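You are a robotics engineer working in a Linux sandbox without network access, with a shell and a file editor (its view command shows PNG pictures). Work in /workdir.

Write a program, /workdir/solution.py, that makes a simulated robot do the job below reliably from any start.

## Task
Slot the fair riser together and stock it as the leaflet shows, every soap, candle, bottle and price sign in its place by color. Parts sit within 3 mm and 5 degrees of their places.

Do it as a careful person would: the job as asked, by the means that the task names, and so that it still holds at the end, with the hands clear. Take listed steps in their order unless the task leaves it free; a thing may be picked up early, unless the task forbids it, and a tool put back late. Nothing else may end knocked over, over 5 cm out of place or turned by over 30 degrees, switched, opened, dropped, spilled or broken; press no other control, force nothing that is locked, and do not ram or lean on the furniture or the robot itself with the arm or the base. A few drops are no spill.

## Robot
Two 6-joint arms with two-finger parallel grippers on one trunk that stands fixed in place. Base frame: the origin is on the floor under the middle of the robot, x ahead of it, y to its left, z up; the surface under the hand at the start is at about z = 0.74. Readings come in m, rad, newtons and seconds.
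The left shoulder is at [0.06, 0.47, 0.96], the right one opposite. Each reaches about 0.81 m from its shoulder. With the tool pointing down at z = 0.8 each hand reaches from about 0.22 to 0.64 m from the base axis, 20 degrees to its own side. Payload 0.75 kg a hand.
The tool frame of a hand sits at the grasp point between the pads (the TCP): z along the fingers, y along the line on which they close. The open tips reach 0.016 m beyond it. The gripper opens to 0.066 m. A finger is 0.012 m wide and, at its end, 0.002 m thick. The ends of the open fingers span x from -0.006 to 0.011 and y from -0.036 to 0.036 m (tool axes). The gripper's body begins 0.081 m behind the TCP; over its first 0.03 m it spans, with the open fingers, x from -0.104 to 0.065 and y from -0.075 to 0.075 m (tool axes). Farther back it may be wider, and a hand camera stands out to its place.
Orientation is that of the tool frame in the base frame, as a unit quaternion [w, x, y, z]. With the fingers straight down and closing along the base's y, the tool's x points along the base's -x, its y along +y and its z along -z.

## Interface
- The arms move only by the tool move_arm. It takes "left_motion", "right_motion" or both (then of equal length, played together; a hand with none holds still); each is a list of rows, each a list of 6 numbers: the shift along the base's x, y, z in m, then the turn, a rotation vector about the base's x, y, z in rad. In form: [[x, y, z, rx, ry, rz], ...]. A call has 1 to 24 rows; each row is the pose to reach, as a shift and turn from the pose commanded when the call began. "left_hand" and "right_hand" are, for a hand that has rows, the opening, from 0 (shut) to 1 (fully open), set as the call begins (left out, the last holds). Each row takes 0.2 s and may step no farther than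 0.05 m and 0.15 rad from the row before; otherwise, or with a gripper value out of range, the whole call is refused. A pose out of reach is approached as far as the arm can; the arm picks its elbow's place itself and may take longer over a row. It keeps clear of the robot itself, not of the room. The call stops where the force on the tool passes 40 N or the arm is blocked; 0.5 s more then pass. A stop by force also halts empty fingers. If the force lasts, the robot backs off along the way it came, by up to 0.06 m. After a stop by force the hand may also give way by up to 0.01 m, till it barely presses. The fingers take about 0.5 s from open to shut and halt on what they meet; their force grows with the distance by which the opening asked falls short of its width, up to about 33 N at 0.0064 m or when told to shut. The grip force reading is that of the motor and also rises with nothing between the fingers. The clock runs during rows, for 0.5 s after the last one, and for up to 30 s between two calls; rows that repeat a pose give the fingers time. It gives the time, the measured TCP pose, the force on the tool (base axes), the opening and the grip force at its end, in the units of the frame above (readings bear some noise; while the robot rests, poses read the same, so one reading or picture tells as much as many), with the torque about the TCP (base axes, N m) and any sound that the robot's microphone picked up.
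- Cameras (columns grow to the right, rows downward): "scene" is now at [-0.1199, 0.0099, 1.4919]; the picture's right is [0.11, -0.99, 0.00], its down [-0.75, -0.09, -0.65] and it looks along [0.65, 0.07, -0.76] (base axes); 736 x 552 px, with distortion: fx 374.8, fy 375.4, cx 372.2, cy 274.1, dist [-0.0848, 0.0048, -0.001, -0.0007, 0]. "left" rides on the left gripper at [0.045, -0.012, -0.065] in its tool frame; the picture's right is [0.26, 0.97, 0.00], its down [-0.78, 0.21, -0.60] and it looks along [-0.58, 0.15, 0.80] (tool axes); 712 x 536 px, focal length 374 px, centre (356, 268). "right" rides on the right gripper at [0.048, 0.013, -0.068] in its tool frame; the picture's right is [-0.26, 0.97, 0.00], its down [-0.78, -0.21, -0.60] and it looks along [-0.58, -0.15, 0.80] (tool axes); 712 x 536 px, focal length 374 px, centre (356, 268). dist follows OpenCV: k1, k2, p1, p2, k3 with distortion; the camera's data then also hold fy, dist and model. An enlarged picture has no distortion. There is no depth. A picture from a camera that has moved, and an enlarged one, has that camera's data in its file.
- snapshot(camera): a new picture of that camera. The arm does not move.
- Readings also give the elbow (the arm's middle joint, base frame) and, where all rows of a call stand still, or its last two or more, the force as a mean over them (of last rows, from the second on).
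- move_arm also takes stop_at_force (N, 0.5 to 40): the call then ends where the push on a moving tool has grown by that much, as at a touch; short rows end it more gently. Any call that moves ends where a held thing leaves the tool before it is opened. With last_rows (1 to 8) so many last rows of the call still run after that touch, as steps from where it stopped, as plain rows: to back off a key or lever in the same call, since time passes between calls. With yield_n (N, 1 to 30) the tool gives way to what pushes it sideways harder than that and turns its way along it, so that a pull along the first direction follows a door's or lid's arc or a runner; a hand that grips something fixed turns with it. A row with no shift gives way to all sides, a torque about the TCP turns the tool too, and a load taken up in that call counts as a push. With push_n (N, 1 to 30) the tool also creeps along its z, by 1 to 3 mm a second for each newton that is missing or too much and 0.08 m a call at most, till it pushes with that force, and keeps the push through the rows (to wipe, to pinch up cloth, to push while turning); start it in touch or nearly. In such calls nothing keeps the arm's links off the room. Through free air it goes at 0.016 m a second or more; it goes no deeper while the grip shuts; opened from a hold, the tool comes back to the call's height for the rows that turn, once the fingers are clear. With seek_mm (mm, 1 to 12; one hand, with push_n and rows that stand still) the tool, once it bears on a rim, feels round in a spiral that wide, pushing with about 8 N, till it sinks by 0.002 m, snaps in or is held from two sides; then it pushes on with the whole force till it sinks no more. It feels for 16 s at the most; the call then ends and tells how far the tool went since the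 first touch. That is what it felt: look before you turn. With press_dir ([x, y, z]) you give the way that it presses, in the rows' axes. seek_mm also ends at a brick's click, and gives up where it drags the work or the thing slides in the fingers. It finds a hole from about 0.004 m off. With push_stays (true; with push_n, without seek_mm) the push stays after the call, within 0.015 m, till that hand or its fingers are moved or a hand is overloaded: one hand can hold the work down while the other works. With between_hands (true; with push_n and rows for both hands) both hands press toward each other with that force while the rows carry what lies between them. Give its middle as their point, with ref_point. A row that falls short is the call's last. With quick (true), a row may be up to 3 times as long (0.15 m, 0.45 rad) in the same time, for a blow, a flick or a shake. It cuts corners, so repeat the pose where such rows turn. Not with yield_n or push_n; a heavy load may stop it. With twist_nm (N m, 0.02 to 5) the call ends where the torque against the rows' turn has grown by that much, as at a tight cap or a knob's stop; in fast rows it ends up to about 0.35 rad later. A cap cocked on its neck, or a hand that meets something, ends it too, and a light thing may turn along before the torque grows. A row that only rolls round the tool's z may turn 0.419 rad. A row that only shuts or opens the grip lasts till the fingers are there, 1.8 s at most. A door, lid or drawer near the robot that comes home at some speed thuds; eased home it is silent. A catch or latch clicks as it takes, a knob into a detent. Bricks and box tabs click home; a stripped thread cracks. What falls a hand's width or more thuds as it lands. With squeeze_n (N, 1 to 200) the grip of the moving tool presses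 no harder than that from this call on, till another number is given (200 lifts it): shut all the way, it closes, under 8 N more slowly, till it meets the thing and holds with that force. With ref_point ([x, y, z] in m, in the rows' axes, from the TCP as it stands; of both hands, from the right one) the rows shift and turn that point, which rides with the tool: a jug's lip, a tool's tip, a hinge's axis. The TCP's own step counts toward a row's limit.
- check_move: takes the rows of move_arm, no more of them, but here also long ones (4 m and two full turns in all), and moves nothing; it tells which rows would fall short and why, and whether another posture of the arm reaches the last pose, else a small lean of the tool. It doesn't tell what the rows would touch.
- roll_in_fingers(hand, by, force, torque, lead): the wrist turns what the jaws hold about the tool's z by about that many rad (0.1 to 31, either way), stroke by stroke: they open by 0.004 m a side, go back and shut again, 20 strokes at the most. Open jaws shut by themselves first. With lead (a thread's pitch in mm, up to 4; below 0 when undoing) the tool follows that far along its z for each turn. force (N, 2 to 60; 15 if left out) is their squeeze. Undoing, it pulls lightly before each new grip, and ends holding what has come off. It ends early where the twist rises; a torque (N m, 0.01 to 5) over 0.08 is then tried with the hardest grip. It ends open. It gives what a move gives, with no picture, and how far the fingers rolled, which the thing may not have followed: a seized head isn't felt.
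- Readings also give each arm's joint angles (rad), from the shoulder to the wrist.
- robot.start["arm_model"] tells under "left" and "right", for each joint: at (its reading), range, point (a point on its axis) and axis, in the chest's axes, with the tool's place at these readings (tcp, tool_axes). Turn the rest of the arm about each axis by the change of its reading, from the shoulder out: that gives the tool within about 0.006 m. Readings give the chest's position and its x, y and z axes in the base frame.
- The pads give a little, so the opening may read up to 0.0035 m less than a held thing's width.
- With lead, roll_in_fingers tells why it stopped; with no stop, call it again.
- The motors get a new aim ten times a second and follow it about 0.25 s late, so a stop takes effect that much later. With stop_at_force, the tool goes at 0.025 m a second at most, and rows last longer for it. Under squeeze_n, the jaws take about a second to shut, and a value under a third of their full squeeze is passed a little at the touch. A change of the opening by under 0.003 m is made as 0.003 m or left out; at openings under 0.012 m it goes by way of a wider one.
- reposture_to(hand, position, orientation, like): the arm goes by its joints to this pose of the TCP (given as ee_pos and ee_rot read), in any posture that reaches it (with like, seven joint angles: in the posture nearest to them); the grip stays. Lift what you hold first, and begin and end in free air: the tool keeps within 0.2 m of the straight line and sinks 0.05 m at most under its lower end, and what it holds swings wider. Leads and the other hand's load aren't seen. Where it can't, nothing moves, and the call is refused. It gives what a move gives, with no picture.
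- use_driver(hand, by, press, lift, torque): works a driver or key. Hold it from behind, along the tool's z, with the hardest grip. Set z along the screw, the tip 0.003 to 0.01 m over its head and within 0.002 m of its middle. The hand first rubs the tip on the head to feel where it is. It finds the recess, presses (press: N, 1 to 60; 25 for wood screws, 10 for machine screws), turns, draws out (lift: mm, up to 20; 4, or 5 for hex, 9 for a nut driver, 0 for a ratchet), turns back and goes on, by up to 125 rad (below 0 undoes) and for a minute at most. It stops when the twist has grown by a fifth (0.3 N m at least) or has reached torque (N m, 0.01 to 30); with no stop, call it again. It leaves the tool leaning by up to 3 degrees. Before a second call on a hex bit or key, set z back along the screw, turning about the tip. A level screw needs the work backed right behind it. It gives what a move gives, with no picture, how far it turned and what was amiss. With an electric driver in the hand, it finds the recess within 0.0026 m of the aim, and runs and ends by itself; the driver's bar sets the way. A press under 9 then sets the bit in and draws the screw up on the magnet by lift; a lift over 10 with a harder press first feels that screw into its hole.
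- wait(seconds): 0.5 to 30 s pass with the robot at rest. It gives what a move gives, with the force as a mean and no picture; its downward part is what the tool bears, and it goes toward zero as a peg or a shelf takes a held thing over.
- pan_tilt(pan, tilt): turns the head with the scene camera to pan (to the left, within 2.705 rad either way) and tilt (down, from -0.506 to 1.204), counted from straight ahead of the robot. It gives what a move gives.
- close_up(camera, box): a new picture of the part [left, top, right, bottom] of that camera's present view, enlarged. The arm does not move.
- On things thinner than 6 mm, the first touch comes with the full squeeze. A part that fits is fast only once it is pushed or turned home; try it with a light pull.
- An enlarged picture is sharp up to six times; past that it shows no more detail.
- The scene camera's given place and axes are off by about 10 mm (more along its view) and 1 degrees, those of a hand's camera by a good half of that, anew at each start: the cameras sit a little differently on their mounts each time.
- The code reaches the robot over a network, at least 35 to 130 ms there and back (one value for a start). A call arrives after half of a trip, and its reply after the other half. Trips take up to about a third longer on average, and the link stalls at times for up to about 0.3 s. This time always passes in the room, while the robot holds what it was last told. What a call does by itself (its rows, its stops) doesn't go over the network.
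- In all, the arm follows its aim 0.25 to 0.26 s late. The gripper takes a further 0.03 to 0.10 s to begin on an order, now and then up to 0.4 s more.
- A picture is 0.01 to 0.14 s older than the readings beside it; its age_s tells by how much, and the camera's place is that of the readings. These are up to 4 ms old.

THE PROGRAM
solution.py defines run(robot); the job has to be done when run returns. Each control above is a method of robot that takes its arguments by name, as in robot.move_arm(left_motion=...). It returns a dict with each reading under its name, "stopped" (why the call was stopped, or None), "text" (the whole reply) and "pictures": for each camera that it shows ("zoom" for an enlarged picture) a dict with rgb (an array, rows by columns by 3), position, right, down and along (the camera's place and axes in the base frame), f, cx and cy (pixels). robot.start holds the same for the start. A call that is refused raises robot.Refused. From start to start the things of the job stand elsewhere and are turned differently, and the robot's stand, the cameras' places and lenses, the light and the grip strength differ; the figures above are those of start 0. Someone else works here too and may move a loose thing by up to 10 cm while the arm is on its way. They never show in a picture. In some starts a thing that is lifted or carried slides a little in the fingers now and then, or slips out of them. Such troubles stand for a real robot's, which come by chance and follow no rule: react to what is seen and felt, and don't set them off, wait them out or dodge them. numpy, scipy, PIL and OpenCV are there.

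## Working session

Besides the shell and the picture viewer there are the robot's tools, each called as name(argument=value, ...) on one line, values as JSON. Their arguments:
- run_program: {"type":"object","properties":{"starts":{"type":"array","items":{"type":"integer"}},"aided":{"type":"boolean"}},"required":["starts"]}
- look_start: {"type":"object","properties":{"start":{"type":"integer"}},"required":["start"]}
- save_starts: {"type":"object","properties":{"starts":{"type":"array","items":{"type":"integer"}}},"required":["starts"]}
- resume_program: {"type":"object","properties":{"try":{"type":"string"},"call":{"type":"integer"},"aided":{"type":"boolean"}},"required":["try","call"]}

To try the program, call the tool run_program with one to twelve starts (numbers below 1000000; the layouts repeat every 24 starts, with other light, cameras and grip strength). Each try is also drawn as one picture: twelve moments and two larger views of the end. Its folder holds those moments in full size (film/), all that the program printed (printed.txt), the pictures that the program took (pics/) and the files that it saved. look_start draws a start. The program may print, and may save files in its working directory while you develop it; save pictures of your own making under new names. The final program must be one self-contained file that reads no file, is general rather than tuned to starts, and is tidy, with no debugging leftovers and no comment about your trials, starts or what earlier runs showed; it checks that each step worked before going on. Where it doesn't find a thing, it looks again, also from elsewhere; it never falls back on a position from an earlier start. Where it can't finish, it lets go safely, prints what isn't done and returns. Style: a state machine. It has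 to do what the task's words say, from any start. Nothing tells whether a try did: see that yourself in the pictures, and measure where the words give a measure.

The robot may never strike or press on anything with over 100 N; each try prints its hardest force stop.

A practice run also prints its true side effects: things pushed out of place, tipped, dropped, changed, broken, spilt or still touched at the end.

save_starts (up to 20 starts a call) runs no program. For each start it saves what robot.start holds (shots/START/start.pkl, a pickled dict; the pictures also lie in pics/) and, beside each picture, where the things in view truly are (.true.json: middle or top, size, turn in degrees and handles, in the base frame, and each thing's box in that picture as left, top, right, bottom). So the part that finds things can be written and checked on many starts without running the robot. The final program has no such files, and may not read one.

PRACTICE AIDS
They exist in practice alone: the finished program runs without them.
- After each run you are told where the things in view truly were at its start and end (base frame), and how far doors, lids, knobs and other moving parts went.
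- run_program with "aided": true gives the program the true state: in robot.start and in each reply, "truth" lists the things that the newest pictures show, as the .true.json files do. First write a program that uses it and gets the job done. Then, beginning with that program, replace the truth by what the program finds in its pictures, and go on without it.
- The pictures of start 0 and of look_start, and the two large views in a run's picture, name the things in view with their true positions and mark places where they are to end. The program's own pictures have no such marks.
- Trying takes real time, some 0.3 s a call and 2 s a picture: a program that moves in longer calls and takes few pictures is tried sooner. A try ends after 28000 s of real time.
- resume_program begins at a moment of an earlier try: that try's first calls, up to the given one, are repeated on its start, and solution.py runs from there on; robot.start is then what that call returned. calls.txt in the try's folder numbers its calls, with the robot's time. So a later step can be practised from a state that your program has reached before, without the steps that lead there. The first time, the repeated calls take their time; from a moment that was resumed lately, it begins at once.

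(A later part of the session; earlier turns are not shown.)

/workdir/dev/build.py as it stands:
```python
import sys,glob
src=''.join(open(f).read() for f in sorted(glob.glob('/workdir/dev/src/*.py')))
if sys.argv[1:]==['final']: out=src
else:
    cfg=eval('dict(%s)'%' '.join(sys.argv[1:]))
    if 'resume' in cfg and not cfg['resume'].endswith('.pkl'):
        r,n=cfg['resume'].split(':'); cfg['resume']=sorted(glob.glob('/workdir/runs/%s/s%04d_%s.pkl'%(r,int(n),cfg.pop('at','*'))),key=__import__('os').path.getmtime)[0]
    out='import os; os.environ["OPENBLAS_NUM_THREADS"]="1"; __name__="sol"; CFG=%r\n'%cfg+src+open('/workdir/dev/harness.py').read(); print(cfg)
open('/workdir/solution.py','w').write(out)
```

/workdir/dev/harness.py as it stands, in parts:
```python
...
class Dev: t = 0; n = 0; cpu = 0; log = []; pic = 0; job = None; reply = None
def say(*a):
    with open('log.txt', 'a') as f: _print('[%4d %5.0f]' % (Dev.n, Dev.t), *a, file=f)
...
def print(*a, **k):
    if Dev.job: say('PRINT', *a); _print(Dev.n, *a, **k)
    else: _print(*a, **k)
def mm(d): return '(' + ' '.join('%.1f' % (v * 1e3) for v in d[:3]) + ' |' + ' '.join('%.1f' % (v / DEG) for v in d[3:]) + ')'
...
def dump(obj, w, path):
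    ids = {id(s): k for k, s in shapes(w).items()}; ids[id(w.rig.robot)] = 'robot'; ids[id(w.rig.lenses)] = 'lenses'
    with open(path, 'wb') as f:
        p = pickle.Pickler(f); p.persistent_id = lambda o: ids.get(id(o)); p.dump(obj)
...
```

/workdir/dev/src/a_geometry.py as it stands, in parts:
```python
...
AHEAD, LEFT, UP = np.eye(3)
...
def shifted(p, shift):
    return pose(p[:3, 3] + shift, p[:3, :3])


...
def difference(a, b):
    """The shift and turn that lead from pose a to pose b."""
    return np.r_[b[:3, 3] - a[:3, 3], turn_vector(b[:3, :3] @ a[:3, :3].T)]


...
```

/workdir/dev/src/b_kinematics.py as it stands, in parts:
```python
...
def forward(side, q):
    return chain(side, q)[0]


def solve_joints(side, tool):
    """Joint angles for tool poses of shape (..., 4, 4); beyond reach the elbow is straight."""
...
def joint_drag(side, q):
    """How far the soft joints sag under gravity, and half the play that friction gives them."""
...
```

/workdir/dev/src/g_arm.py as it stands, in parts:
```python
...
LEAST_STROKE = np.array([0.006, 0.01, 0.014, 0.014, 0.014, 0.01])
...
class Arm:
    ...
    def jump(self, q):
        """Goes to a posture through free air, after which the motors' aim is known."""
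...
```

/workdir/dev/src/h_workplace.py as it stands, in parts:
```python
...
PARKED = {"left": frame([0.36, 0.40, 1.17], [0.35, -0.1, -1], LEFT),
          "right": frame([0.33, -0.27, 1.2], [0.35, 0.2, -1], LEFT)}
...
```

```bash
cd /workdir/runs/020_start5; grep -n "BRING soap shelf" log.txt | head -3; awk '/BRING soap shelf/{f=1} f' log.txt | grep -v "^.*move " | head -90 | cut -c1-220
```

```text
158:[ 117   172] BRING soap shelf left  cpu 15
434:[ 291   365] BRING soap shelf left  cpu 33
681:[ 446   560] BRING soap shelf left  cpu 73
[ 117   172] BRING soap shelf left  cpu 15
[ 121   179]   observe 0.2s q0.74 S:0.87/865 key 0.86/316 l:0.85/465 key 0.90/327 soap shelf(0.1 -0.3 0.4 |-0.2 0.4 0.2) left side(0.1 -0.2 0.0 |-0.1 0.0 -0.0) left(0.2 -0.3 0.6 |-0.2 0.2 -0.0)
[ 121   179]      to seat (-13.3 -1.4 36.5 |-0.1 0.4 -0.1) misfit 13.50
[ 121   179] ALIGN soap shelf left  cpu 15
[ 122   182]    settle 1.64
[ 123   183]    settle 0.89
[ 125   183]   observe 0.2s q0.76 S:0.89/827 key 0.89/319 l:0.88/439 key 0.91/329 soap shelf(0.1 -0.1 -0.0 |-0.0 0.0 -0.0)
[ 125   183]      to seat (-0.6 -0.7 15.1 |0.2 0.1 0.1) misfit 0.81
[ 126   185]    settle 0.66
[ 127   187]    settle 0.99
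[ 128   189]    settle 1.05
[ 129   190]    settle 0.62
[ 131   190]   observe 0.2s q0.76 S:0.88/834 key 0.89/318 l:0.88/435 key 0.91/332 soap shelf(0.0 0.0 0.1 |0.0 -0.0 0.0)
[ 131   190]      to seat (0.1 -0.6 12.8 |0.0 0.1 0.1) misfit 0.58
[ 132   193]    settle 1.34
[ 133   194]    settle 2.35
[ 134   196]    settle 1.46
[ 135   198]    settle 1.62
[ 136   199]    settle 1.92
[ 137   201]    settle 1.78
[ 138   202]    settle 1.23
[ 138   202] INSERT soap shelf left  cpu 16
[ 139   204]    nudge -8.9 (0.3 -1.8 -3.5 |-0.4 -0.2 -0.0) F [2.7, -3.2, 13.9]
[ 141   204]   observe 0.2s q0.79 S:0.86/819 key 0.90/318 l:0.88/452 key 0.92/330 soap shelf(-0.2 -0.1 -0.0 |0.6 0.0 -0.0) left side(0.2 0.0 0.0 |1.5 0.0 -0.1) right side(0.1 0.2 0.1 |1.7 0.1 -0.0)
[ 141   204]      to seat (0.1 -2.1 12.2 |-0.1 -0.2 -0.1) misfit 2.14
[ 144   205]   observe 0.2s q0.78 S:0.88/844 key 0.90/315 l:0.88/462 key 0.92/326 soap shelf(0.2 0.2 0.6 |-0.0 -0.0 -0.0) left side(-0.1 0.1 -0.0 |-2.1 0.0 0.1) right side(-0.0 0.2 -0.1 |-1.6 0.0 0.1)
[ 144   205]      to seat (-1.5 -2.4 22.6 |0.0 0.0 -0.0) misfit 2.44
[ 144   205] ALIGN soap shelf left  cpu 16
[ 145   207]    settle 1.71
[ 146   209]    settle 0.83
[ 148   209]   observe 0.2s q0.79 S:0.88/832 key 0.89/316 l:0.88/443 key 0.91/330 soap shelf(-0.0 -0.1 -0.5 |-0.1 -0.1 0.1) left side(0.1 -0.1 0.1 |0.2 0.0 -0.1)
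[ 148   209]      to seat (0.4 1.0 15.2 |-0.0 0.1 0.2) misfit 0.99
[ 149   211]    settle 2.11
[ 150   213]    settle 1.35
[ 151   215]    settle 1.99
[ 152   216]    settle 2.12
[ 153   218]    settle 0.69
[ 155   218]   observe 0.2s q0.80 S:0.88/833 key 0.89/317 l:0.89/444 key 0.92/330 soap shelf(-0.1 0.0 -0.2 |-0.0 0.0 -0.0) left side(-0.0 0.0 0.0 |0.1 0.0 -0.0)
[ 155   218]      to seat (0.5 -0.6 15.5 |-0.0 0.1 -0.1) misfit 0.73
[ 156   220]    settle 1.26
[ 157   222]    settle 2.27
[ 158   223]    settle 1.59
[ 159   225]    settle 1.36
[ 160   227]    settle 2.02
[ 161   228]    settle 0.48
[ 161   228] INSERT soap shelf left  cpu 17
[ 162   230]    nudge -8.2 (0.9 -1.0 -6.5 |-0.2 -0.1 -0.1) F [0.9, -0.4, 3.7]
[ 163   231]    nudge -8.2 (0.2 -0.1 -2.3 |-0.2 -0.2 0.1) F [1.1, 0.1, 16.8]
[ 165   231]   observe 2.8s q0.64 S:0.77/834 key 0.88/331 l:0.85/431 key 0.91/336 soap shelf(-0.2 -0.6 0.6 |-2.0 0.2 -0.0) left side(0.1 -0.2 0.0 |0.5 -0.0 0.1) right side(0.2 -0.3 -0.0 |0.2 -0.0 -0.1)
[ 165   231]      to seat (0.5 -1.3 6.3 |-2.4 -0.1 0.0) misfit 1.40
[ 168   235]   observe 0.2s q0.81 S:0.88/861 key 0.89/333 l:0.88/448 key 0.91/332 soap shelf(0.1 0.3 0.3 |0.1 -0.0 -0.0) left side(-0.6 0.2 -0.1 |-0.3 -0.0 -0.0) right side(-0.3 0.1 -0.0 |-0.4 0.0 0.0)
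[ 168   235]      to seat (-0.1 -0.9 22.1 |-2.2 0.3 -0.0) misfit 1.05
[ 168   235] ALIGN soap shelf left  cpu 20
[ 169   238]    settle 1.16
[ 170   239]    settle 1.41
[ 172   239]   observe 0.2s q0.82 S:0.88/834 key 0.89/318 l:0.90/413 key 0.91/336 soap shelf(-0.1 0.0 -0.4 |-0.1 0.0 0.0) right side(-0.0 -0.4 0.0 |0.2 0.0 -0.1)
[ 172   239]      to seat (-1.4 1.4 14.3 |0.0 0.3 0.2) misfit 1.92
[ 173   241]    settle 0.94
[ 174   243]    settle 1.44
[ 175   245]    settle 1.29
[ 176   246]    settle 0.56
[ 178   246]   observe 0.2s q0.69 S:0.80/841 key 0.89/319 l:0.85/445 key 0.91/336 soap shelf(-0.0 0.0 -0.0 |-0.0 0.0 0.0)
[ 178   246]      to seat (0.3 -0.1 17.2 |0.0 -0.2 -0.0) misfit 0.36
[ 178   246] INSERT soap shelf left  cpu 21
[ 179   248]    nudge -9.6 (-0.5 -0.3 -8.8 |-0.3 -0.1 0.1) F [0.8, -0.4, 5.5]
[ 180   250]    nudge -9.6 (1.1 -1.5 -2.5 |-0.3 -0.2 0.1) F [-1.0, 1.1, 18.5]
[ 182   250]   observe 0.2s q0.66 S:0.76/826 key 0.89/331 l:0.86/412 key 0.90/341 soap shelf(-0.3 -0.3 0.3 |-1.8 0.2 -0.1) left side(0.2 -0.1 -0.0 |-1.1 0.0 0.1) right side(0.3 0.1 -0.0 |0.1 0.0 -0.0)
[ 182   250]      to seat (0.4 -2.5 6.3 |-2.3 -0.3 0.1) misfit 2.68
[ 185   251]   observe 0.2s q0.74 S:0.86/852 key 0.88/332 l:0.86/446 key 0.90/338 soap shelf(0.2 0.0 0.2 |-0.0 0.1 -0.0) left side(-0.5 0.1 -0.0 |1.3 -0.0 -0.1) right side(-0.2 0.4 -0.1 |0.4 0.0 0.0)
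[ 185   251]      to seat (-0.9 -2.5 21.8 |-2.4 0.2 0.1) misfit 2.62
[ 185   251] ALIGN soap shelf left  cpu 21
[ 186   253]    settle 1.51
[ 187   255]    settle 2.06
[ 189   255]   observe 0.2s q0.76 S:0.87/821 key 0.89/318 l:0.88/398 key 0.90/341 soap shelf(-0.1 0.1 -0.5 |-0.0 0.0 -0.0) right side(-0.1 0.1 0.1 |-0.3 0.0 0.1)
[ 189   255]      to seat (1.5 -0.1 12.9 |-0.1 0.1 0.3) misfit 2.09
[ 190   257]    settle 0.93
[ 191   259]    settle 2.67
[ 192   261]    settle 1.06
[ 193   262]    settle 2.65
[ 194   264]    settle 1.77
[ 195   266]    settle 0.70
[ 197   266]   observe 0.2s q0.67 S:0.80/826 key 0.89/319 l:0.86/405 key 0.90/338 soap shelf(0.1 0.0 -0.1 |-0.0 0.0 0.0) left side(0.1 0.1 -0.0 |-0.1 -0.0 -0.0)
[ 197   266]      to seat (0.3 0.3 16.2 |-0.0 0.1 0.2) misfit 0.72
[ 198   268]    settle 1.45
[ 199   269]    settle 0.40
[ 199   269] INSERT soap shelf left  cpu 22
[ 200   271]    nudge -9.5 (0.6 -0.6 -9.4 |-0.3 -0.1 -0.1) F [1.4, -0.8, 5.9]
[ 201   272]    nudge -9.5 (0.2 -0.8 -2.0 |-0.2 -0.2 -0.0) F [-5.5, 3.5, 19.4]
[ 203   272]   observe 0.2s q0.68 S:0.76/820 key 0.89/330 l:0.86/394 key 0.89/329 soap shelf(-0.1 -0.2 0.5 |-2.0 0.0 0.0) left side(0.4 -0.3 -0.0 |0.5 -0.0 0.1)
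[ 203   272]      to seat (0.8 -1.4 6.2 |-2.4 -0.2 0.0) misfit 1.52
```

```bash
cd /workdir/dev; cat > t7.py <<'E'
from dv import *
L=pickle.load(open('/workdir/runs/%s/moves.pkl'%sys.argv[1],'rb'))
n=0
for side,q0,goal,aim,q,lean,b,free,rest,load in L:
    if load==sys.argv[2] and rest==2:
        n+=1
        if n<int(sys.argv[3]) or n>int(sys.argv[4]): continue
        if n==int(sys.argv[3]): print('q',goal, joint_drag(side,goal)[0]*1e3, joint_drag(side,goal)[1]*1e3)
        d=difference(forward(side,goal),forward(side,q))
        print(n,'err',((q-goal)*1e3).round(1),'q-aim',((q-aim)*1e3).round(1),'lean',lean.astype(int),mm(d))
E
python t7.py 020_start5 "soap shelf" 1 45
```

```text
q [ 0.75  0.55  1.57  0.04  1.07 -0.77] [ 0.   19.51  7.69 -0.26 -0.11 -0.  ] [ 2.3  13.01  6.    1.66  3.36  2.5 ]
1 err [-3.3  0.2  5.3  0.5 -7.7  3.2] q-aim [-4.7  6.   7.1 -1.3 -5.5 -4.2] lean [ 1  1  1  1 -1  1] (0.7 1.3 -1.5 |-0.1 -0.1 0.4)
2 err [ 2.5  2.1 -4.7 -1.9  6.2  6.3] q-aim [-1.3  8.   0.8 -3.3  3.   1.1] lean [ 1  1  1  1 -1  1] (-0.5 -0.7 0.2 |0.2 0.1 0.1)
3 err [-0.1 -2.3  1.6  0.1  0.6  2.6] q-aim [-2.8  4.4  5.2 -2.  -0.1 -0. ] lean [ 1  1  1  1 -1  1] (-0.3 0.3 0.7 |-0.0 0.0 0.2)
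4 err [-1.4 -1.3  1.3 -2.3 -0.  -0.4] q-aim [-4.2  4.5  5.6 -4.4 -0.5 -2. ] lean [ 1  1  1  1 -1  1] (0.5 1.0 0.3 |0.1 -0.1 -0.0)
5 err [ 2.3  1.3 -4.5 -2.1  3.1  3.4] q-aim [-1.1  6.6  0.3 -5.2  2.6  1.6] lean [ 1  1  1  1 -1  1] (0.1 -1.0 0.6 |0.1 -0.1 -0.0)
6 err [-0.4  6.9 -3.7  2.4 -1.3 -0.4] q-aim [-2.8 12.7 -0.7 -1.5 -0.5 -0.8] lean [ 1  1  1  1 -1  1] (0.3 -0.6 -2.2 |-0.0 0.2 0.1)
7 err [ 0.9 -3.7  9.6 -0.6 -8.1 -0.1] q-aim [-1.6  4.9 11.2 -3.6 -7.8 -0.7] lean [ 1  1  1  1 -1  1] (-1.2 0.7 -0.8 |-0.1 -0.1 -0.1)
8 err [ 1.9 -2.8  2.9  3.7  1.9 -3.8] q-aim [-0.3  4.3  8.2  0.5 -1.  -4.4] lean [ 1  1  1  1 -1  1] (-1.8 -0.4 0.6 |-0.1 0.2 -0.2)
9 err [-3.  -4.1  1.1 -1.1  3.  -3.4] q-aim [-4.4  1.9  7.6 -2.8  0.9 -5.5] lean [ 1  1  1  1 -1  1] (0.7 1.4 1.6 |0.0 -0.0 -0.1)
10 err [-1.7  1.3 -3.8 -3.3  2.4 -1.1] q-aim [-4.3  5.7  3.2 -5.4  1.4 -4.6] lean [ 1  1  1  1 -1  1] (1.4 0.5 0.3 |0.1 -0.1 -0.1)
11 err [-0.9  5.3 -6.5 -0.8  3.1  5.5] q-aim [-4.3 10.2 -1.1 -4.2  3.1  1.6] lean [ 1  1  1  1 -1  1] (1.1 -0.3 -0.8 |0.1 0.1 0.3)
12 err [-2.7  1.5 -5.1 -1.1  3.6 -3.1] q-aim [-6.4  8.5 -2.3 -4.9  4.8 -4.8] lean [ 1  1  1  1 -1  1] (1.6 0.4 0.6 |0.0 -0.0 -0.1)
13 err [ 0.2  0.2 -3.5  3.7  1.3 -2.7] q-aim [-4.6  7.8 -2.7 -0.6  4.  -5.6] lean [ 1  1  1  1 -1  1] (0.2 -1.2 0.8 |-0.2 0.0 -0.1)
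14 err [ 4.   0.6 -3.1 -1.7  1.   5.1] q-aim [-0.7  8.2 -3.7 -4.5  4.1  1.1] lean [ 1  1  1  1 -1  1] (-0.5 -1.7 0.5 |0.0 -0.1 0.0)
15 err [-2.9 -0.5 -2.4  2.5  5.8 -2.3] q-aim [-4.8  7.5 -5.2 -1.4  9.6 -2.7] lean [ 1  1  1  1 -1  1] (0.4 0.7 0.9 |0.0 0.2 0.1)
16 err [ 2.8 -0.   8.  -2.  -8.7 -1.4] q-aim [-0.3  7.8  4.2 -4.9 -2.5 -2.7] lean [ 1  1  1  1 -1  1] (-1.4 0.1 -2.0 |0.0 -0.1 -0.3)
17 err [-0.2 -3.2  8.4  2.5 -5.8 -2.3] q-aim [-2.2  4.6  7.9 -1.3 -3.2 -4.2] lean [ 1  1  1  1 -1  1] (-1.2 0.7 -0.6 |-0.1 0.0 -0.0)
18 err [ 2.  -5.2  9.6 -2.  -3.2  3.7] q-aim [-0.1  1.3 12.4 -4.8 -2.9  0.9] lean [ 1  1  1  1 -1  1] (-1.9 1.0 -0.0 |0.1 -0.0 0.0)
19 err [ -2.1  10.6 -12.6   2.1   5.4  -0.8] q-aim [-3.4 15.  -5.9 -1.5  4.4 -2.1] lean [ 1  1  1  1 -1  1] (1.9 -1.0 -1.6 |0.0 0.2 0.1)
20 err [-0.8  2.2 -6.8  2.1  5.9 -2.2] q-aim [-2.9 10.8 -5.1 -0.7  7.1 -3.8] lean [ 1  1  1  1 -1  1] (0.7 -0.7 0.8 |-0.0 0.1 -0.0)
21 err [-2.8 -2.   3.4  0.4 -2.  -0.8] q-aim [-5.2  7.5  2.4 -1.5  1.5 -3.3] lean [ 1  1  1  1 -1  1] (0.4 1.2 0.1 |-0.0 -0.0 0.1)
22 err [-2.3 -0.4 -5.6 -4.4  5.2 -1.8] q-aim [-5.8  8.4 -5.3 -6.2  8.  -4.6] lean [ 1  1  1  1 -1  1] (1.9 0.6 1.6 |0.1 -0.2 -0.1)
23 err [-0.2  4.6 -5.6 -4.1  2.1  4.3] q-aim [-4.7 13.2 -7.5 -7.7  7.   0.8] lean [ 1  1  1  1 -1  1] (1.2 -0.1 -0.7 |0.2 -0.1 0.1)
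24 err [ 2.1 -0.2 -1.7 -1.8 -2.9 -1.8] q-aim [-2.5 10.3 -5.9 -7.   2.8 -3.6] lean [ 1  1  1  1 -1  1] (0.4 -1.3 0.5 |-0.1 -0.3 -0.3)
25 err [ 2.6 -2.   4.6  3.  -3.4  3.3] q-aim [-1.1  8.4 -0.2 -2.9  1.1  0.7] lean [ 1  1  1  1 -1  1] (-1.7 -0.8 -0.2 |-0.1 0.1 0.1)
26 err [ 0.1  0.3  1.6  0.6 -2.6  2.1] q-aim [-2.5  9.8 -1.4 -4.1  0.5  0.9] lean [ 1  1  1  1 -1  1] (-0.2 -0.1 -0.5 |-0.0 -0.0 0.1)
27 err [ 0.9 -2.6  1.9 -1.1  0.7 -3.8] q-aim [-1.7  7.1 -0.4 -5.3  2.8 -4.2] lean [ 1  1  1  1 -1  1] (-0.5 0.2 0.7 |0.0 -0.0 -0.3)
28 err [-0.6 -0.6  2.1  1.3  4.4  0.6] q-aim [-2.6  7.3  1.  -3.7  7.  -2.5] lean [ 1  1  1  1 -1  1] (-1.1 1.1 -0.2 |0.2 0.3 0.1)
29 err [-1.5  3.3 -0.3  1.1 -2.8  1.5] q-aim [-3.7 10.9 -0.4 -3.4  1.5 -1.3] lean [ 1  1  1  1 -1  1] (0.5 0.2 -1.5 |-0.0 0.0 0.2)
30 err [ 0.2  3.6 -5.3 -3.6  1.9 -0.2] q-aim [-2.6 12.6 -5.6 -7.6  5.1 -2.4] lean [ 1  1  1  1 -1  1] (1.1 -0.3 -0.4 |0.1 -0.1 -0.1)
31 err [ 2.5 -2.8  1.7  1.2 -0.8  4. ] q-aim [-0.3  7.6 -0.7 -4.2  3.2  1.7] lean [ 1  1  1  1 -1  1] (-1.0 -0.9 0.8 |-0.1 -0.0 0.1)
32 err [ 1.1 -3.6 -2.2 -3.5  4.1  2.1] q-aim [-0.7  5.7 -4.  -8.5  7.8  1.4] lean [ 1  1  1  1 -1  1] (0.4 -0.2 2.2 |0.1 -0.2 -0.0)
33 err [ 2.5 -2.9  4.3 -1.1 -0.9  4.6] q-aim [ 1.2  5.   1.7 -7.3  4.4  4.7] lean [ 1  1  1  1 -1  1] (-1.3 -0.0 0.3 |0.1 -0.0 0.1)
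34 err [-4.2  5.4 -4.4  2.7 -0.7 -2.5] q-aim [-3.8 11.3 -4.  -4.2  4.   0.9] lean [ 1  1  1  1 -1  1] (1.7 0.4 -1.4 |-0.1 0.1 0.2)
35 err [-3.1  1.7  0.7  2.7 -1.9 -1.5] q-aim [-4.4  9.8 -0.6 -3.2  2.5  0.9] lean [ 1  1  1  1 -1  1] (0.6 0.8 -1.0 |-0.1 0.1 0.2)
36 err [ 4.1  6.2 -9.3  0.9  3.8  0.9] q-aim [  1.6  14.9 -10.3  -3.9   7.4   2.7] lean [ 1  1  1  1 -1  1] (-0.2 -2.6 -0.5 |-0.0 0.1 -0.2)
37 err [  0.8   0.3   7.3   0.4 -11.   -2. ] q-aim [-0.1 11.6  2.5 -4.  -5.8  0.1] lean [ 1  1  1  1 -1  1] (-0.6 -0.0 -2.1 |-0.2 -0.1 -0.2)
38 err [ 1.1 -5.1 10.9  2.8 -5.2 -2.9] q-aim [ 0.5  6.2  9.1 -1.4 -4.5 -1.6] lean [ 1  1  1  1 -1  1] (-2.2 0.8 -0.4 |-0.1 0.1 -0.1)
39 err [ 1.6 -2.5 -2.4  0.9 11.5 -1.6] q-aim [ 1.5  6.9  0.2 -2.2 10.1 -1.4] lean [ 1  1  1  1 -1  1] (-1.4 0.2 1.9 |0.2 0.3 -0.2)
40 err [-1.6 -2.8  0.1  0.7  3.3  1. ] q-aim [-1.   5.6  1.7 -2.1  6.6  0.6] lean [ 1  1  1  1 -1  1] (0.2 0.7 1.3 |0.0 0.0 0.2)
41 err [-2.2 -3.4  5.7 -0.5 -3.1 -1.6] q-aim [-2.3  3.8  7.4 -3.   1.5 -1.7] lean [ 1  1  1  1 -1  1] (0.1 1.5 0.1 |-0.0 -0.0 0.0)
42 err [-0.4 -2.2 -3.8 -0.2  7.1 -0.1] q-aim [-1.4  3.7  0.2 -2.9 10.5 -0.8] lean [ 1  1  1  1 -1  1] (0.3 0.1 2.0 |0.1 0.0 0.0)
43 err [-2.5 -2.7 -0.4  2.2 -4.6 -2.6] q-aim [-3.7  2.3  2.1 -0.5  1.6 -3.3] lean [ 1  1  1  1 -1  1] (1.5 -0.4 1.2 |-0.4 -0.2 0.1)
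44 err [ 2.2  3.1 -4.5 -3.1  6.2  4.4] q-aim [-0.7  6.3 -2.3 -4.2  9.1  1.8] lean [ 1  1  1  1 -1  1] (-0.3 -0.2 -0.2 |0.3 0.1 0.0)
45 err [-1.4 -2.1  3.9 -0.3 -2.9 -2.9] q-aim [-3.5  2.3  4.3 -2.6  2.5 -3.6] lean [ 1  1  1  1 -1  1] (0.1 0.8 -0.0 |-0.0 -0.0 -0.1)
```

```bash
cd /workdir/dev; cat > t8.py <<'E'
from dv import *
D=[];Q=[];DA=[]
for f in glob.glob('/workdir/runs/020_start*/moves.pkl'):
    L=pickle.load(open(f,'rb'))
    for a,b in zip(L,L[1:]):
        if a[8]==2 and b[8]==2 and a[9] and a[9]==b[9] and a[0]==b[0] and abs(a[2]-b[2]).max()<1e-6:
            s=a[0]
            da=difference(forward(s,a[3]),forward(s,b[3])); dq=difference(forward(s,a[4]),forward(s,b[4]))
            D.append(dq-da); DA.append(da); Q.append((b[4]-b[3])-(a[4]-a[3]))
D=np.array(D)*1e3;Q=np.array(Q)*1e3;DA=np.array(DA)*1e3
print(len(D)); print('cart sd',D.std(0)/2**.5); print('joint sd',Q.std(0)/2**.5); print(np.corrcoef(Q.T)); print(np.corrcoef(D.T))
print('regress on aim change',[np.polyfit(DA[:,i],D[:,i],1)[0].round(2) for i in range(6)])
E
python t8.py; ls /workdir/dev /workdir/dev/old; ls -d /workdir/runs/* | sed 's/_start.*//' | sort -u | tr '\n' ' '
```

```text
1738
cart sd [0.91 0.91 1.16 2.31 2.35 2.31]
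joint sd [2.06 4.07 7.34 3.64 4.81 4.69]
[[ 1.   -0.03  0.01 -0.21  0.01  0.4 ]
 [-0.03  1.   -0.85  0.12  0.59 -0.06]
 [ 0.01 -0.85  1.   -0.16 -0.81  0.07]
 [-0.21  0.12 -0.16  1.    0.13 -0.75]
 [ 0.01  0.59 -0.81  0.13  1.   -0.08]
 [ 0.4  -0.06  0.07 -0.75 -0.08  1.  ]]
[[ 1.    0.01  0.07  0.06 -0.04 -0.  ]
 [ 0.01  1.   -0.01  0.04  0.01  0.05]
 [ 0.07 -0.01  1.    0.07 -0.28 -0.08]
 [ 0.06  0.04  0.07  1.    0.03 -0.09]
 [-0.04  0.01 -0.28  0.03  1.    0.03]
 [-0.    0.05 -0.08 -0.09  0.03  1.  ]]
regress on aim change [np.float64(0.9), np.float64(0.92), np.float64(1.16), np.float64(1.38), np.float64(1.35), np.float64(1.37)]
/workdir/dev:
__pycache__
build.py
d1.txt
d2.txt
dry.py
dryall.sh
dv.py
e10.py
e8.py
e9.py
ed.py
ends.py
ex.sh
harness.py
lg.py
mont.py
old
old_measure.py
p1.py
p2.py
p3.py
p4.py
src
t1.py
t2.py
t3.py
t4.py
t5.py
t6.py
t7.py
t8.py
vis0.py
x1.py
x2.py
xl.py

/workdir/dev/old:
dv0.py
e2.py
e3.py
e4.py
e5.py
e6.py
e7.py
expl_base.py
g1.py
g10.py
g2.py
g3.py
g4.py
g5.py
g6.py
g7.py
g8.py
g9.py
geo.py
k1.py
k2.py
k3.py
k4.py
k5.py
kin.py
src0
src_019
/workdir/runs/002 /workdir/runs/004 /workdir/runs/005 /workdir/runs/006 /workdir/runs/007 /workdir/runs/008 /workdir/runs/009 /workdir/runs/010 /workdir/runs/011 /workdir/runs/012 /workdir/runs/013 /workdir/runs/014 /workdir/runs/015 /workdir/runs/016 /workdir/runs/017 /workdir/runs/018 /workdir/runs/019 /workdir/runs/020 
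```

```bash
cd /workdir/dev; cat > x3.py <<'E'
arm=job.rig.arms[0]; Dev.job=job
P=forward('left',np.array([0.75,0.55,1.57,0.04,1.07,-0.77])); P[2,3]=0.98
job.rig.arms[1].jump(solve_joints('right',PARKED['right']))
arm.jump(solve_joints('left',P))
R=job.rig.robot; out={}
def rec(k,rows,**o):
    r=R.move_arm(left_motion=[list(map(float,x)) for x in rows],**o); out.setdefault(k,[]).append((rows,r['left_ee_pos'],r['left_ee_rot'],r['left_joint angles'],r['time'],r['left_contact_force'])); return r
Z=np.zeros(6); U=np.array([0,0,1,0,0,0.])*1e-3; X=np.array([1,0,0,0,0,0.])*1e-3; Y=np.array([0,1,0,0,0,0.])*1e-3
r=rec('first',[Z]); say(r['text']); say(list(r))
for i in range(20): rec('zero1',[Z])
for i in range(20): rec('zero8',[Z]*8)
for i in range(30): rec('ud14',[U*14,U*14,Z,Z,Z])
for i in range(30): rec('ud14slow',[U*14*s for s in list(np.linspace(0,1,11)[1:])+list(np.linspace(1,0,11))]+[Z]*2)
for i in range(30): rec('ud4',[U*4,U*4,Z,Z,Z])
for i in range(30): rec('ud40',[U*40,U*40,Z,Z,Z])
for i in range(30): rec('ud14two',[U*14]*2); rec('ud14two',[-U*14]*3)
for k,d in (('x',X),('-x',-X),('y',Y),('-y',-Y),('z',U),('-z',-U)):
    for i in range(24): rec(k,[d*0.7]*2)
pickle.dump(out,open('exp.pkl','wb')); name=None
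E
python build.py "code='/workdir/dev/x3.py'"
```

```text
{'code': '/workdir/dev/x3.py'}
```

run_program(starts=[0])

```text
start 0: the program ran to its end; ended at 592 s after 367 calls; force stops 0; side effects: none; picture: runs/021_start0/film.png
truly, at the start (base frame, m): riser base middle [0.5, 0.096, 0.756], turned -90.0 degrees; stepped side middle [0.468, -0.164, 0.861], turned 0.0 degrees; stepped side middle [0.468, -0.201, 0.861], turned 0.0 degrees; front rail middle [0.465, -0.094, 0.762], turned 0.0 degrees; header sign middle [0.465, -0.128, 0.777], turned 0.0 degrees; soap shelf middle [0.465, 0.394, 0.755], turned 0.0 degrees; pink guest soap middle [0.296, 0.039, 0.77], turned 25.0 degrees; green guest soap middle [0.325, 0.181, 0.77], turned -90.0 degrees; purple guest soap middle [0.311, 0.114, 0.77], turned 144.0 degrees; pink price sign middle [0.349, -0.259, 0.771], turned -90.0 degrees; candle shelf middle [0.431, 0.501, 0.755], turned -9.0 degrees; yellow travel candle middle [0.487, -0.317, 0.766], turned -90.0 degrees; red travel candle middle [0.534, -0.403, 0.757], turned 14.0 degrees; teal travel candle middle [0.402, -0.386, 0.757], turned 162.0 degrees; yellow price sign middle [0.313, -0.259, 0.771], turned -90.0 degrees; bottle shelf middle [0.465, 0.306, 0.755], turned 0.0 degrees
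truly, at the end (base frame, m): riser base middle [0.5, 0.096, 0.756], turned -90.0 degrees; stepped side middle [0.468, -0.164, 0.861], turned 0.0 degrees; stepped side middle [0.468, -0.201, 0.861], turned 0.0 degrees; front rail middle [0.465, -0.094, 0.762], turned 0.0 degrees; header sign middle [0.465, -0.128, 0.777], turned 0.0 degrees; soap shelf middle [0.465, 0.394, 0.755], turned 0.0 degrees; pink guest soap middle [0.296, 0.039, 0.77], turned 25.0 degrees; green guest soap middle [0.325, 0.181, 0.77], turned -90.0 degrees; purple guest soap middle [0.311, 0.114, 0.77], turned 144.0 degrees; pink price sign middle [0.349, -0.259, 0.771], turned -90.0 degrees; candle shelf middle [0.431, 0.501, 0.755], turned -9.0 degrees; yellow travel candle middle [0.487, -0.317, 0.766], turned -90.0 degrees; red travel candle middle [0.534, -0.403, 0.757], turned 14.0 degrees; teal travel candle middle [0.402, -0.386, 0.757], turned 162.0 degrees; yellow price sign middle [0.313, -0.259, 0.771], turned -90.0 degrees; bottle shelf middle [0.465, 0.306, 0.755], turned 0.0 degrees
seated 0
```

```bash
cd /workdir/dev; head -30 /workdir/runs/021_start0/log.txt | cut -c1-300; cat > t9.py <<'E'
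from dv import *
o=pickle.load(open('/workdir/runs/021_start0/exp.pkl','rb'))
for k,v in o.items():
    p=np.array([x[1] for x in v])*1e3
    if k=='ud14two': p=p[1::2]
    if len(p)<3: continue
    d=np.diff(p,axis=0); print(k,'sd pos',p.std(0),'sd diff/√2',d.std(0)/2**.5,'mean diff',d.mean(0),'lag1 of diff',np.array([np.corrcoef(d[1:,i],d[:-1,i])[0,1] for i in range(3)]))
for k in ('zero1','zero8','ud14','ud14slow','x','-x'):
    p=np.array([x[1] for x in o[k]])*1e3; print(k); print((p-p[0]).round(1).T)
E
python t9.py 2>/dev/null
```

```text
[   2     3] time: 4.2
left_ee_pos: [0.3879, 0.1537, 0.9888]
left_ee_rot: [-0.014, 0.682, 0.731, -0.017]
left_contact_force: [1.8, -2.1, 4.2]
left_mean force: [1.34, -1.92, 4.64]
left_ft_torque: [0.2, 0.08, 0.04]
left_gripper_width: 0.066
left_finger_force: 0.1
left_joint angles: [0.752, 0.365, 0.0, 1.307, 0.033, 1.499, -0.752]
left_elbow: [0.179, 0.359, 1.219]
right_ee_pos: [0.3311, -0.2699, 1.1964]
right_ee_rot: [0.162, -0.016, 0.983, 0.09]
right_contact_force: [2.1, 1.2, -4.0]
right_mean force: [1.17, 0.66, -4.1]
right_ft_torque: [0.11, -0.06, 0.02]
right_gripper_width: 0.066
right_finger_force: 0.1
right_joint angles: [0.668, -0.232, 0.0, 1.403, -0.054, 1.604, 0.625]
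right_elbow: [0.0511, -0.4769, 1.266]
left joints allow a turn about the tool's z of: [2.269, -3.665]
chest position: [0.0, -0.0001, 0.96]
chest axes: [[1.0, 0.0, 0.0], [0.0, 1.0, 0.0], [0.0, 0.0, 1.0]]
head pan, tilt: [0.113, 0.857]
[   2     3] ['stopped', 'text', 'time', 'left_ee_pos', 'left_ee_rot', 'left_contact_force', 'left_mean force', 'left_ft_torque', 'left_gripper_width', 'left_finger_force', 'left_joint angles', 'left_elbow', 'right_ee_pos', 'right_ee_rot', 'right_contact_force', 'right_mean force', 'right_ft_torque'
[   2     3] END cpu 1
zero1 sd pos [0.12 0.23 0.71] sd diff/√2 [0.03 0.04 0.09] mean diff [-0.02  0.04 -0.13] lag1 of diff [-0.11  0.26  0.13]
zero8 sd pos [0.2  0.11 0.53] sd diff/√2 [0.07 0.03 0.04] mean diff [ 0.03  0.02 -0.09] lag1 of diff [-0.07 -0.11 -0.02]
ud14 sd pos [0.23 0.22 0.52] sd diff/√2 [0.21 0.22 0.5 ] mean diff [-0.01  0.   -0.01] lag1 of diff [-0.43 -0.34 -0.48]
ud14slow sd pos [0.2  0.23 0.5 ] sd diff/√2 [0.2  0.23 0.53] mean diff [0.01 0.01 0.01] lag1 of diff [-0.41 -0.46 -0.57]
ud4 sd pos [0.19 0.17 0.3 ] sd diff/√2 [0.15 0.13 0.08] mean diff [-0.02  0.01 -0.03] lag1 of diff [-0.34 -0.28  0.39]
ud40 sd pos [0.37 0.34 0.88] sd diff/√2 [0.37 0.32 0.77] mean diff [ 0.02 -0.01  0.04] lag1 of diff [-0.51 -0.51 -0.42]
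ud14two sd pos [0.2  0.21 0.55] sd diff/√2 [0.18 0.2  0.5 ] mean diff [-0.01  0.01 -0.01] lag1 of diff [-0.51 -0.52 -0.48]
x sd pos [4.47 0.27 0.64] sd diff/√2 [0.28 0.3  0.3 ] mean diff [ 0.6  -0.02 -0.05] lag1 of diff [ 0.02 -0.65  0.05]
-x sd pos [4.11 0.42 3.18] sd diff/√2 [0.32 0.27 0.41] mean diff [-0.55  0.04 -0.35] lag1 of diff [-0.16 -0.46 -0.14]
y sd pos [0.48 4.52 0.29] sd diff/√2 [0.23 0.22 0.3 ] mean diff [-0.08  0.61 -0.01] lag1 of diff [-0.55  0.03 -0.54]
-y sd pos [0.19 4.09 3.08] sd diff/√2 [0.18 0.36 0.38] mean diff [ 0.02 -0.53  0.32] lag1 of diff [-0.45 -0.16  0.19]
z sd pos [0.21 0.39 3.89] sd diff/√2 [0.14 0.18 0.3 ] mean diff [-0.03 -0.05  0.54] lag1 of diff [-0.48 -0.48 -0.24]
-z sd pos [0.43 0.43 3.71] sd diff/√2 [0.12 0.12 0.36] mean diff [ 0.03 -0.05 -0.45] lag1 of diff [ 0.17  0.16 -0.22]
zero1
[[ 0.   0.   0.   0.   0.  -0.2 -0.2 -0.2 -0.2 -0.2 -0.3 -0.3 -0.3 -0.3 -0.3 -0.3 -0.3 -0.3 -0.3 -0.3]
 [ 0.   0.2  0.3  0.3  0.4  0.5  0.6  0.6  0.6  0.7  0.7  0.7  0.8  0.8  0.8  0.8  0.8  0.8  0.8  0.8]
 [ 0.  -0.4 -0.6 -0.8 -0.9 -0.7 -0.8 -1.  -1.1 -1.2 -1.6 -1.7 -1.8 -1.9 -2.  -2.1 -2.2 -2.3 -2.4 -2.4]]
zero8
[[ 0.   0.2  0.2  0.2  0.2  0.1  0.1  0.1  0.1  0.1  0.1  0.5  0.5  0.5  0.5  0.5  0.5  0.5  0.6  0.6]
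 [ 0.   0.   0.   0.1  0.1  0.2  0.2  0.3  0.3  0.3  0.3  0.2  0.2  0.2  0.2  0.3  0.3  0.3  0.3  0.3]
 [ 0.  -0.1 -0.3 -0.4 -0.6 -0.7 -0.8 -0.9 -1.  -1.1 -1.2 -1.3 -1.3 -1.4 -1.5 -1.5 -1.6 -1.6 -1.7 -1.7]]
ud14
[[ 0.  -0.2  0.1  0.1  0.2  0.  -0.1 -0.3 -0.4 -0.3  0.2 -0.3 -0.3 -0.1 -0.2 -0.4 -0.1 -0.2  0.1  0.1  0.1  0.4 -0.2 -0.1 -0.4  0.2  0.3 -0.4 -0.1 -0.4]
 [ 0.   0.2  0.  -0.2 -0.3 -0.1  0.1  0.4  0.5  0.3 -0.4  0.1  0.1 -0.1  0.   0.1 -0.1  0.1  0.1  0.1  0.1 -0.2  0.1  0.   0.3 -0.4 -0.4  0.3 -0.1  0.1]
 [ 0.  -0.5  0.8 -0.3  0.2 -0.3 -0.6 -1.3 -1.  -0.6  0.7 -0.2 -0.2 -0.2 -0.2 -0.7 -0.4 -0.8 -0.3 -0.2  0.   0.5 -0.4 -0.3 -1.6 -0.3  0.  -1.2 -0.2 -0.2]]
ud14slow
[[ 0.   0.6  0.4  0.3  0.5  0.1  0.3  0.2  0.2  0.5  0.5  0.4  0.   0.6  0.4 -0.1  0.2  0.  -0.1  0.3  0.4  0.2  0.4  0.4  0.5  0.2  0.1  0.5  0.4  0.3]
 [ 0.  -0.5 -0.3 -0.2 -0.3  0.2 -0.3  0.  -0.1 -0.3 -0.3 -0.2  0.3 -0.4 -0.3  0.2 -0.1  0.   0.2 -0.2 -0.3  0.1 -0.3 -0.2 -0.2  0.3  0.4 -0.1  0.1  0.2]
 [ 0.   1.   0.7  0.6  0.8 -0.2  1.2  0.8  0.7  1.2  0.9  0.7 -0.5  0.6  0.5  0.1  0.4  0.2 -0.1  0.7  1.1  0.3  1.7  0.5  1.2 -0.2 -0.2  0.8  0.6  0.4]]
x
[[ 0.   0.   0.1  0.3  0.4  1.3  2.4  2.6  2.7  3.8  4.7  5.8  6.3  7.3  7.4  8.3  8.4  9.4 10.  10.9 11.5 12.1 13.  13.9]
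 [ 0.   0.  -0.1  0.   0.   0.4  0.  -0.1 -0.1  0.4  0.   0.3 -0.1  0.4  0.3 -0.2 -0.3  0.4 -0.3  0.3 -0.5 -0.2  0.1 -0.5]
 [ 0.  -0.1 -0.1 -0.1 -0.1 -1.3 -1.4 -1.2 -1.1 -1.9 -2.2 -1.5 -1.8 -2.  -1.8 -0.8 -0.7 -1.1 -1.3 -1.5 -1.5 -1.4 -1.4 -1.2]]
-x
[[  0.    0.1   0.1   0.1  -0.8  -0.9  -1.2  -1.3  -2.9  -3.   -3.5  -4.8  -5.2  -5.9  -6.   -6.9  -7.9  -8.   -8.8  -9.4 -10.3 -11.2 -12.  -12.6]
 [  0.    0.    0.    0.    0.7   0.7   1.    1.    0.8   0.9   1.3   0.6   1.    0.6   0.6   1.2   0.8   0.9   0.5   0.9   0.9   1.7   1.1   0.9]
 [  0.    0.   -0.1  -0.1  -2.   -2.1  -2.8  -2.9  -4.4  -4.4  -5.6  -6.3  -6.8  -7.8  -7.8  -8.6  -8.4  -8.4  -8.4  -8.3  -8.2  -8.3  -8.3  -8. ]]
```

```bash
cd /workdir/dev; cat > t8.py <<'E'
from dv import *
from collections import defaultdict
G=defaultdict(list)
for f in glob.glob('/workdir/runs/020_start*/moves.pkl')+glob.glob('/workdir/runs/019_start*/moves.pkl')+glob.glob('/workdir/runs/018_start*/moves.pkl'):
    L=pickle.load(open(f,'rb'))
    for a,b in zip(L,L[1:]):
        if a[8]==2 and b[8]==2 and a[9] and a[9]==b[9] and a[0]==b[0] and abs(a[2]-b[2]).max()<1e-6:
            s=a[0]
            da=difference(forward(s,a[3]),forward(s,b[3])); dq=difference(forward(s,a[4]),forward(s,b[4]))
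            for k in (f.split('/')[-2], a[9].split()[-1], s): G[k].append(np.r_[dq-da,da]*1e3)
for k in sorted(G): D=np.array(G[k]); print(k,len(D),D.std(0)[:6]/2**.5,D.std(0)[6:])
o=pickle.load(open('/workdir/runs/021_start0/exp.pkl','rb'))
for k in ('ud14','ud40','x'):
    q=np.array([x[3] for x in o[k]])*1e3; print(k,np.diff(q,axis=0).std(0)/2**.5)
E
python t8.py
```

```text
019_start0 70 [0.53 0.55 0.88 2.17 2.47 2.52] [0.34 0.38 0.5  1.52 1.45 1.26]
019_start3 11 [0.76 0.7  1.09 3.89 2.76 3.74] [0.21 0.94 1.63 1.85 2.61 2.6 ]
020_start1 72 [0.48 0.57 1.48 2.29 2.2  1.97] [0.41 0.36 0.9  1.35 1.91 1.41]
020_start10 151 [0.76 0.89 0.97 2.43 2.25 2.41] [0.49 0.52 0.53 1.37 1.34 1.21]
020_start11 99 [0.53 0.42 0.99 1.96 2.28 2.57] [0.34 0.34 0.55 1.42 1.29 1.7 ]
020_start13 198 [0.97 1.08 1.16 2.21 2.44 2.36] [0.6  0.63 0.61 1.15 1.45 1.25]
020_start14 133 [0.85 0.72 1.03 2.02 2.01 2.37] [0.6  0.47 0.66 1.25 1.15 1.39]
020_start2 84 [0.6  0.45 1.07 2.33 2.27 2.45] [0.42 0.48 0.61 1.55 1.44 1.33]
020_start3 199 [1.01 1.11 1.42 2.55 2.7  2.11] [0.6  0.63 0.8  1.34 1.49 1.27]
020_start4 36 [1.3  1.52 1.72 2.38 3.19 2.29] [0.64 0.78 0.98 1.16 1.61 1.35]
020_start5 286 [0.84 0.81 0.9  2.19 2.24 2.33] [0.55 0.47 0.52 1.23 1.14 1.39]
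020_start6 325 [1.2  1.08 1.33 2.37 2.38 2.27] [0.72 0.64 0.72 1.33 1.27 1.1 ]
020_start8 63 [0.54 0.52 1.06 2.58 2.2  2.23] [0.44 0.4  0.72 1.63 1.36 1.47]
020_start9 92 [0.73 0.71 0.76 2.39 2.06 2.2 ] [0.45 0.53 0.58 1.62 1.44 1.38]
bottle 217 [0.96 0.95 1.2  2.16 2.08 2.21] [0.64 0.6  0.63 1.23 1.18 1.3 ]
candle 176 [0.94 0.92 1.25 2.41 2.33 2.  ] [0.57 0.58 0.81 1.58 1.5  1.06]
header 157 [0.77 0.77 1.06 2.62 2.18 2.26] [0.5  0.47 0.56 1.55 1.34 1.28]
left 1353 [0.86 0.89 1.09 2.17 2.29 2.37] [0.53 0.55 0.64 1.28 1.36 1.35]
rail 149 [0.88 0.75 1.05 2.09 2.41 2.99] [0.53 0.44 0.54 1.32 1.43 1.53]
right 466 [1.01 0.93 1.33 2.71 2.55 2.2 ] [0.65 0.54 0.8  1.55 1.5  1.27]
shelf 537 [0.92 0.92 1.21 2.17 2.39 2.3 ] [0.55 0.55 0.66 1.16 1.3  1.3 ]
side 233 [0.85 0.89 1.08 2.56 2.4  2.27] [0.51 0.55 0.85 1.38 1.68 1.34]
sign 211 [0.98 1.03 1.23 2.53 2.73 2.13] [0.64 0.58 0.77 1.59 1.58 1.38]
soap 139 [0.81 0.77 0.93 2.09 2.17 2.57] [0.53 0.53 0.5  1.23 1.1  1.5 ]
ud14 [0.   0.   0.   1.77 0.   1.43 0.  ]
ud40 [0.13 0.45 0.   2.7  0.   1.87 0.59]
x [0.65 1.07 0.   1.94 0.   0.93 0.78]
```

```bash
cd /workdir/dev; cat > x3.py <<'E'
arm=job.rig.arms[0]; Dev.job=job
P=forward('left',np.array([0.75,0.55,1.57,0.04,1.07,-0.77])); P[2,3]=0.98
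job.rig.arms[1].jump(solve_joints('right',PARKED['right']))
arm.jump(solve_joints('left',P))
R=job.rig.robot; out={}; rn=np.random.default_rng(0)
def rec(k,rows,**o):
    r=R.move_arm(left_motion=[list(map(float,x)) for x in rows],**o); out.setdefault(k,[]).append((np.array(rows),r['left_ee_pos'],r['left_ee_rot'],r['left_joint angles'],r['time'],r['left_contact_force'])); return r
Z=np.zeros(6); U=np.array([0,0,1,0,0,0.])*1e-3; X=np.array([1,0,0,0,0,0.])*1e-3; Y=np.array([0,1,0,0,0,0.])*1e-3
q=solve_joints('left',P); st=q-solve_joints('left',shifted(P,UP*0.014)); top=q-np.sign(st+0.002)*np.maximum(abs(st),LEAST_STROKE)
sag,play=joint_drag('left',q); top=top-2*play*np.sign(q-top)
S=difference(P,forward('left',top)); say(S)
for i in range(25): rec('ud14',[U*14,U*14,Z,Z,Z])
for i in range(25): rec('S0',[S,S,Z,Z,Z])
for i in range(25): d=X*0.02*(-1)**i; rec('S.02',[S,S,d,d,d])
for i in range(25): d=X*0.3*(-1)**i; rec('S.3',[S,S,d,d,d])
for i in range(25): d=X*2*(-1)**i; rec('S2',[S,S,d,d,d])
for i in range(25): d=np.array([0,0,0,0,0,0.001])*(-1)**i; rec('Srot',[S,S,d,d,d])
for i in range(25): rec('Sslow',[S*s for s in list(np.linspace(0,1,6)[1:])+list(np.linspace(1,0,11))]+[Z]*2)
for i in range(25): rec('Stwo',[S]*2); rec('Stwo',[-S]*3)
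for i in range(25): rec('Shalf',[S*.6,S*.6,Z,Z,Z])
for i in range(25): rec('Slong',[S,S]+[Z]*10)
for i in range(25): rec('Sone',[S,S,Z])
for k,d in (('x',X),('-x',-X)):
    for i in range(24): rec(k,[d*0.7]*2)
pickle.dump(out,open('exp.pkl','wb')); name=None
E
python build.py "code='/workdir/dev/x3.py'"
```

```text
{'code': '/workdir/dev/x3.py'}
```

run_program(starts=[6])

```text
start 6: the program ran to its end; ended at 583 s after 350 calls; force stops 0; side effects: none; picture: runs/022_start6/film.png
truly, at the start (base frame, m): riser base middle [0.444, 0.054, 0.756], turned -91.0 degrees; stepped side middle [0.408, -0.206, 0.861], turned -1.0 degrees; stepped side middle [0.407, -0.243, 0.861], turned -1.0 degrees; front rail middle [0.406, -0.136, 0.762], turned -1.0 degrees; header sign middle [0.405, -0.17, 0.777], turned -1.0 degrees; soap shelf middle [0.415, 0.352, 0.755], turned -1.0 degrees; pink guest soap middle [0.261, -0.002, 0.77], turned -128.0 degrees; green guest soap middle [0.228, 0.128, 0.761], turned 83.0 degrees; purple guest soap middle [0.244, 0.061, 0.77], turned -50.0 degrees; pink price sign middle [0.287, -0.298, 0.771], turned -91.0 degrees; candle shelf middle [0.409, 0.52, 0.753], turned -161.0 degrees; yellow travel candle middle [0.486, -0.375, 0.766], turned -135.0 degrees; red travel candle middle [0.581, -0.434, 0.757], turned 44.0 degrees; teal travel candle middle [0.342, -0.448, 0.757], turned 70.0 degrees; yellow price sign middle [0.251, -0.298, 0.771], turned -91.0 degrees; bottle shelf middle [0.413, 0.264, 0.755], turned -1.0 degrees
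truly, at the end (base frame, m): riser base middle [0.444, 0.054, 0.756], turned -91.0 degrees; stepped side middle [0.408, -0.206, 0.861], turned -1.0 degrees; stepped side middle [0.407, -0.243, 0.861], turned -1.0 degrees; front rail middle [0.406, -0.136, 0.762], turned -1.0 degrees; header sign middle [0.405, -0.17, 0.777], turned -1.0 degrees; soap shelf middle [0.415, 0.352, 0.755], turned -1.0 degrees; pink guest soap middle [0.261, -0.002, 0.77], turned -128.0 degrees; green guest soap middle [0.228, 0.128, 0.761], turned 83.0 degrees; purple guest soap middle [0.244, 0.061, 0.77], turned -50.0 degrees; pink price sign middle [0.287, -0.298, 0.771], turned -91.0 degrees; candle shelf middle [0.409, 0.52, 0.753], turned -161.0 degrees; yellow travel candle middle [0.486, -0.375, 0.766], turned -135.0 degrees; red travel candle middle [0.581, -0.434, 0.757], turned 44.0 degrees; teal travel candle middle [0.342, -0.448, 0.757], turned 70.0 degrees; yellow price sign middle [0.251, -0.298, 0.771], turned -91.0 degrees; bottle shelf middle [0.413, 0.264, 0.755], turned -1.0 degrees
seated 0
```

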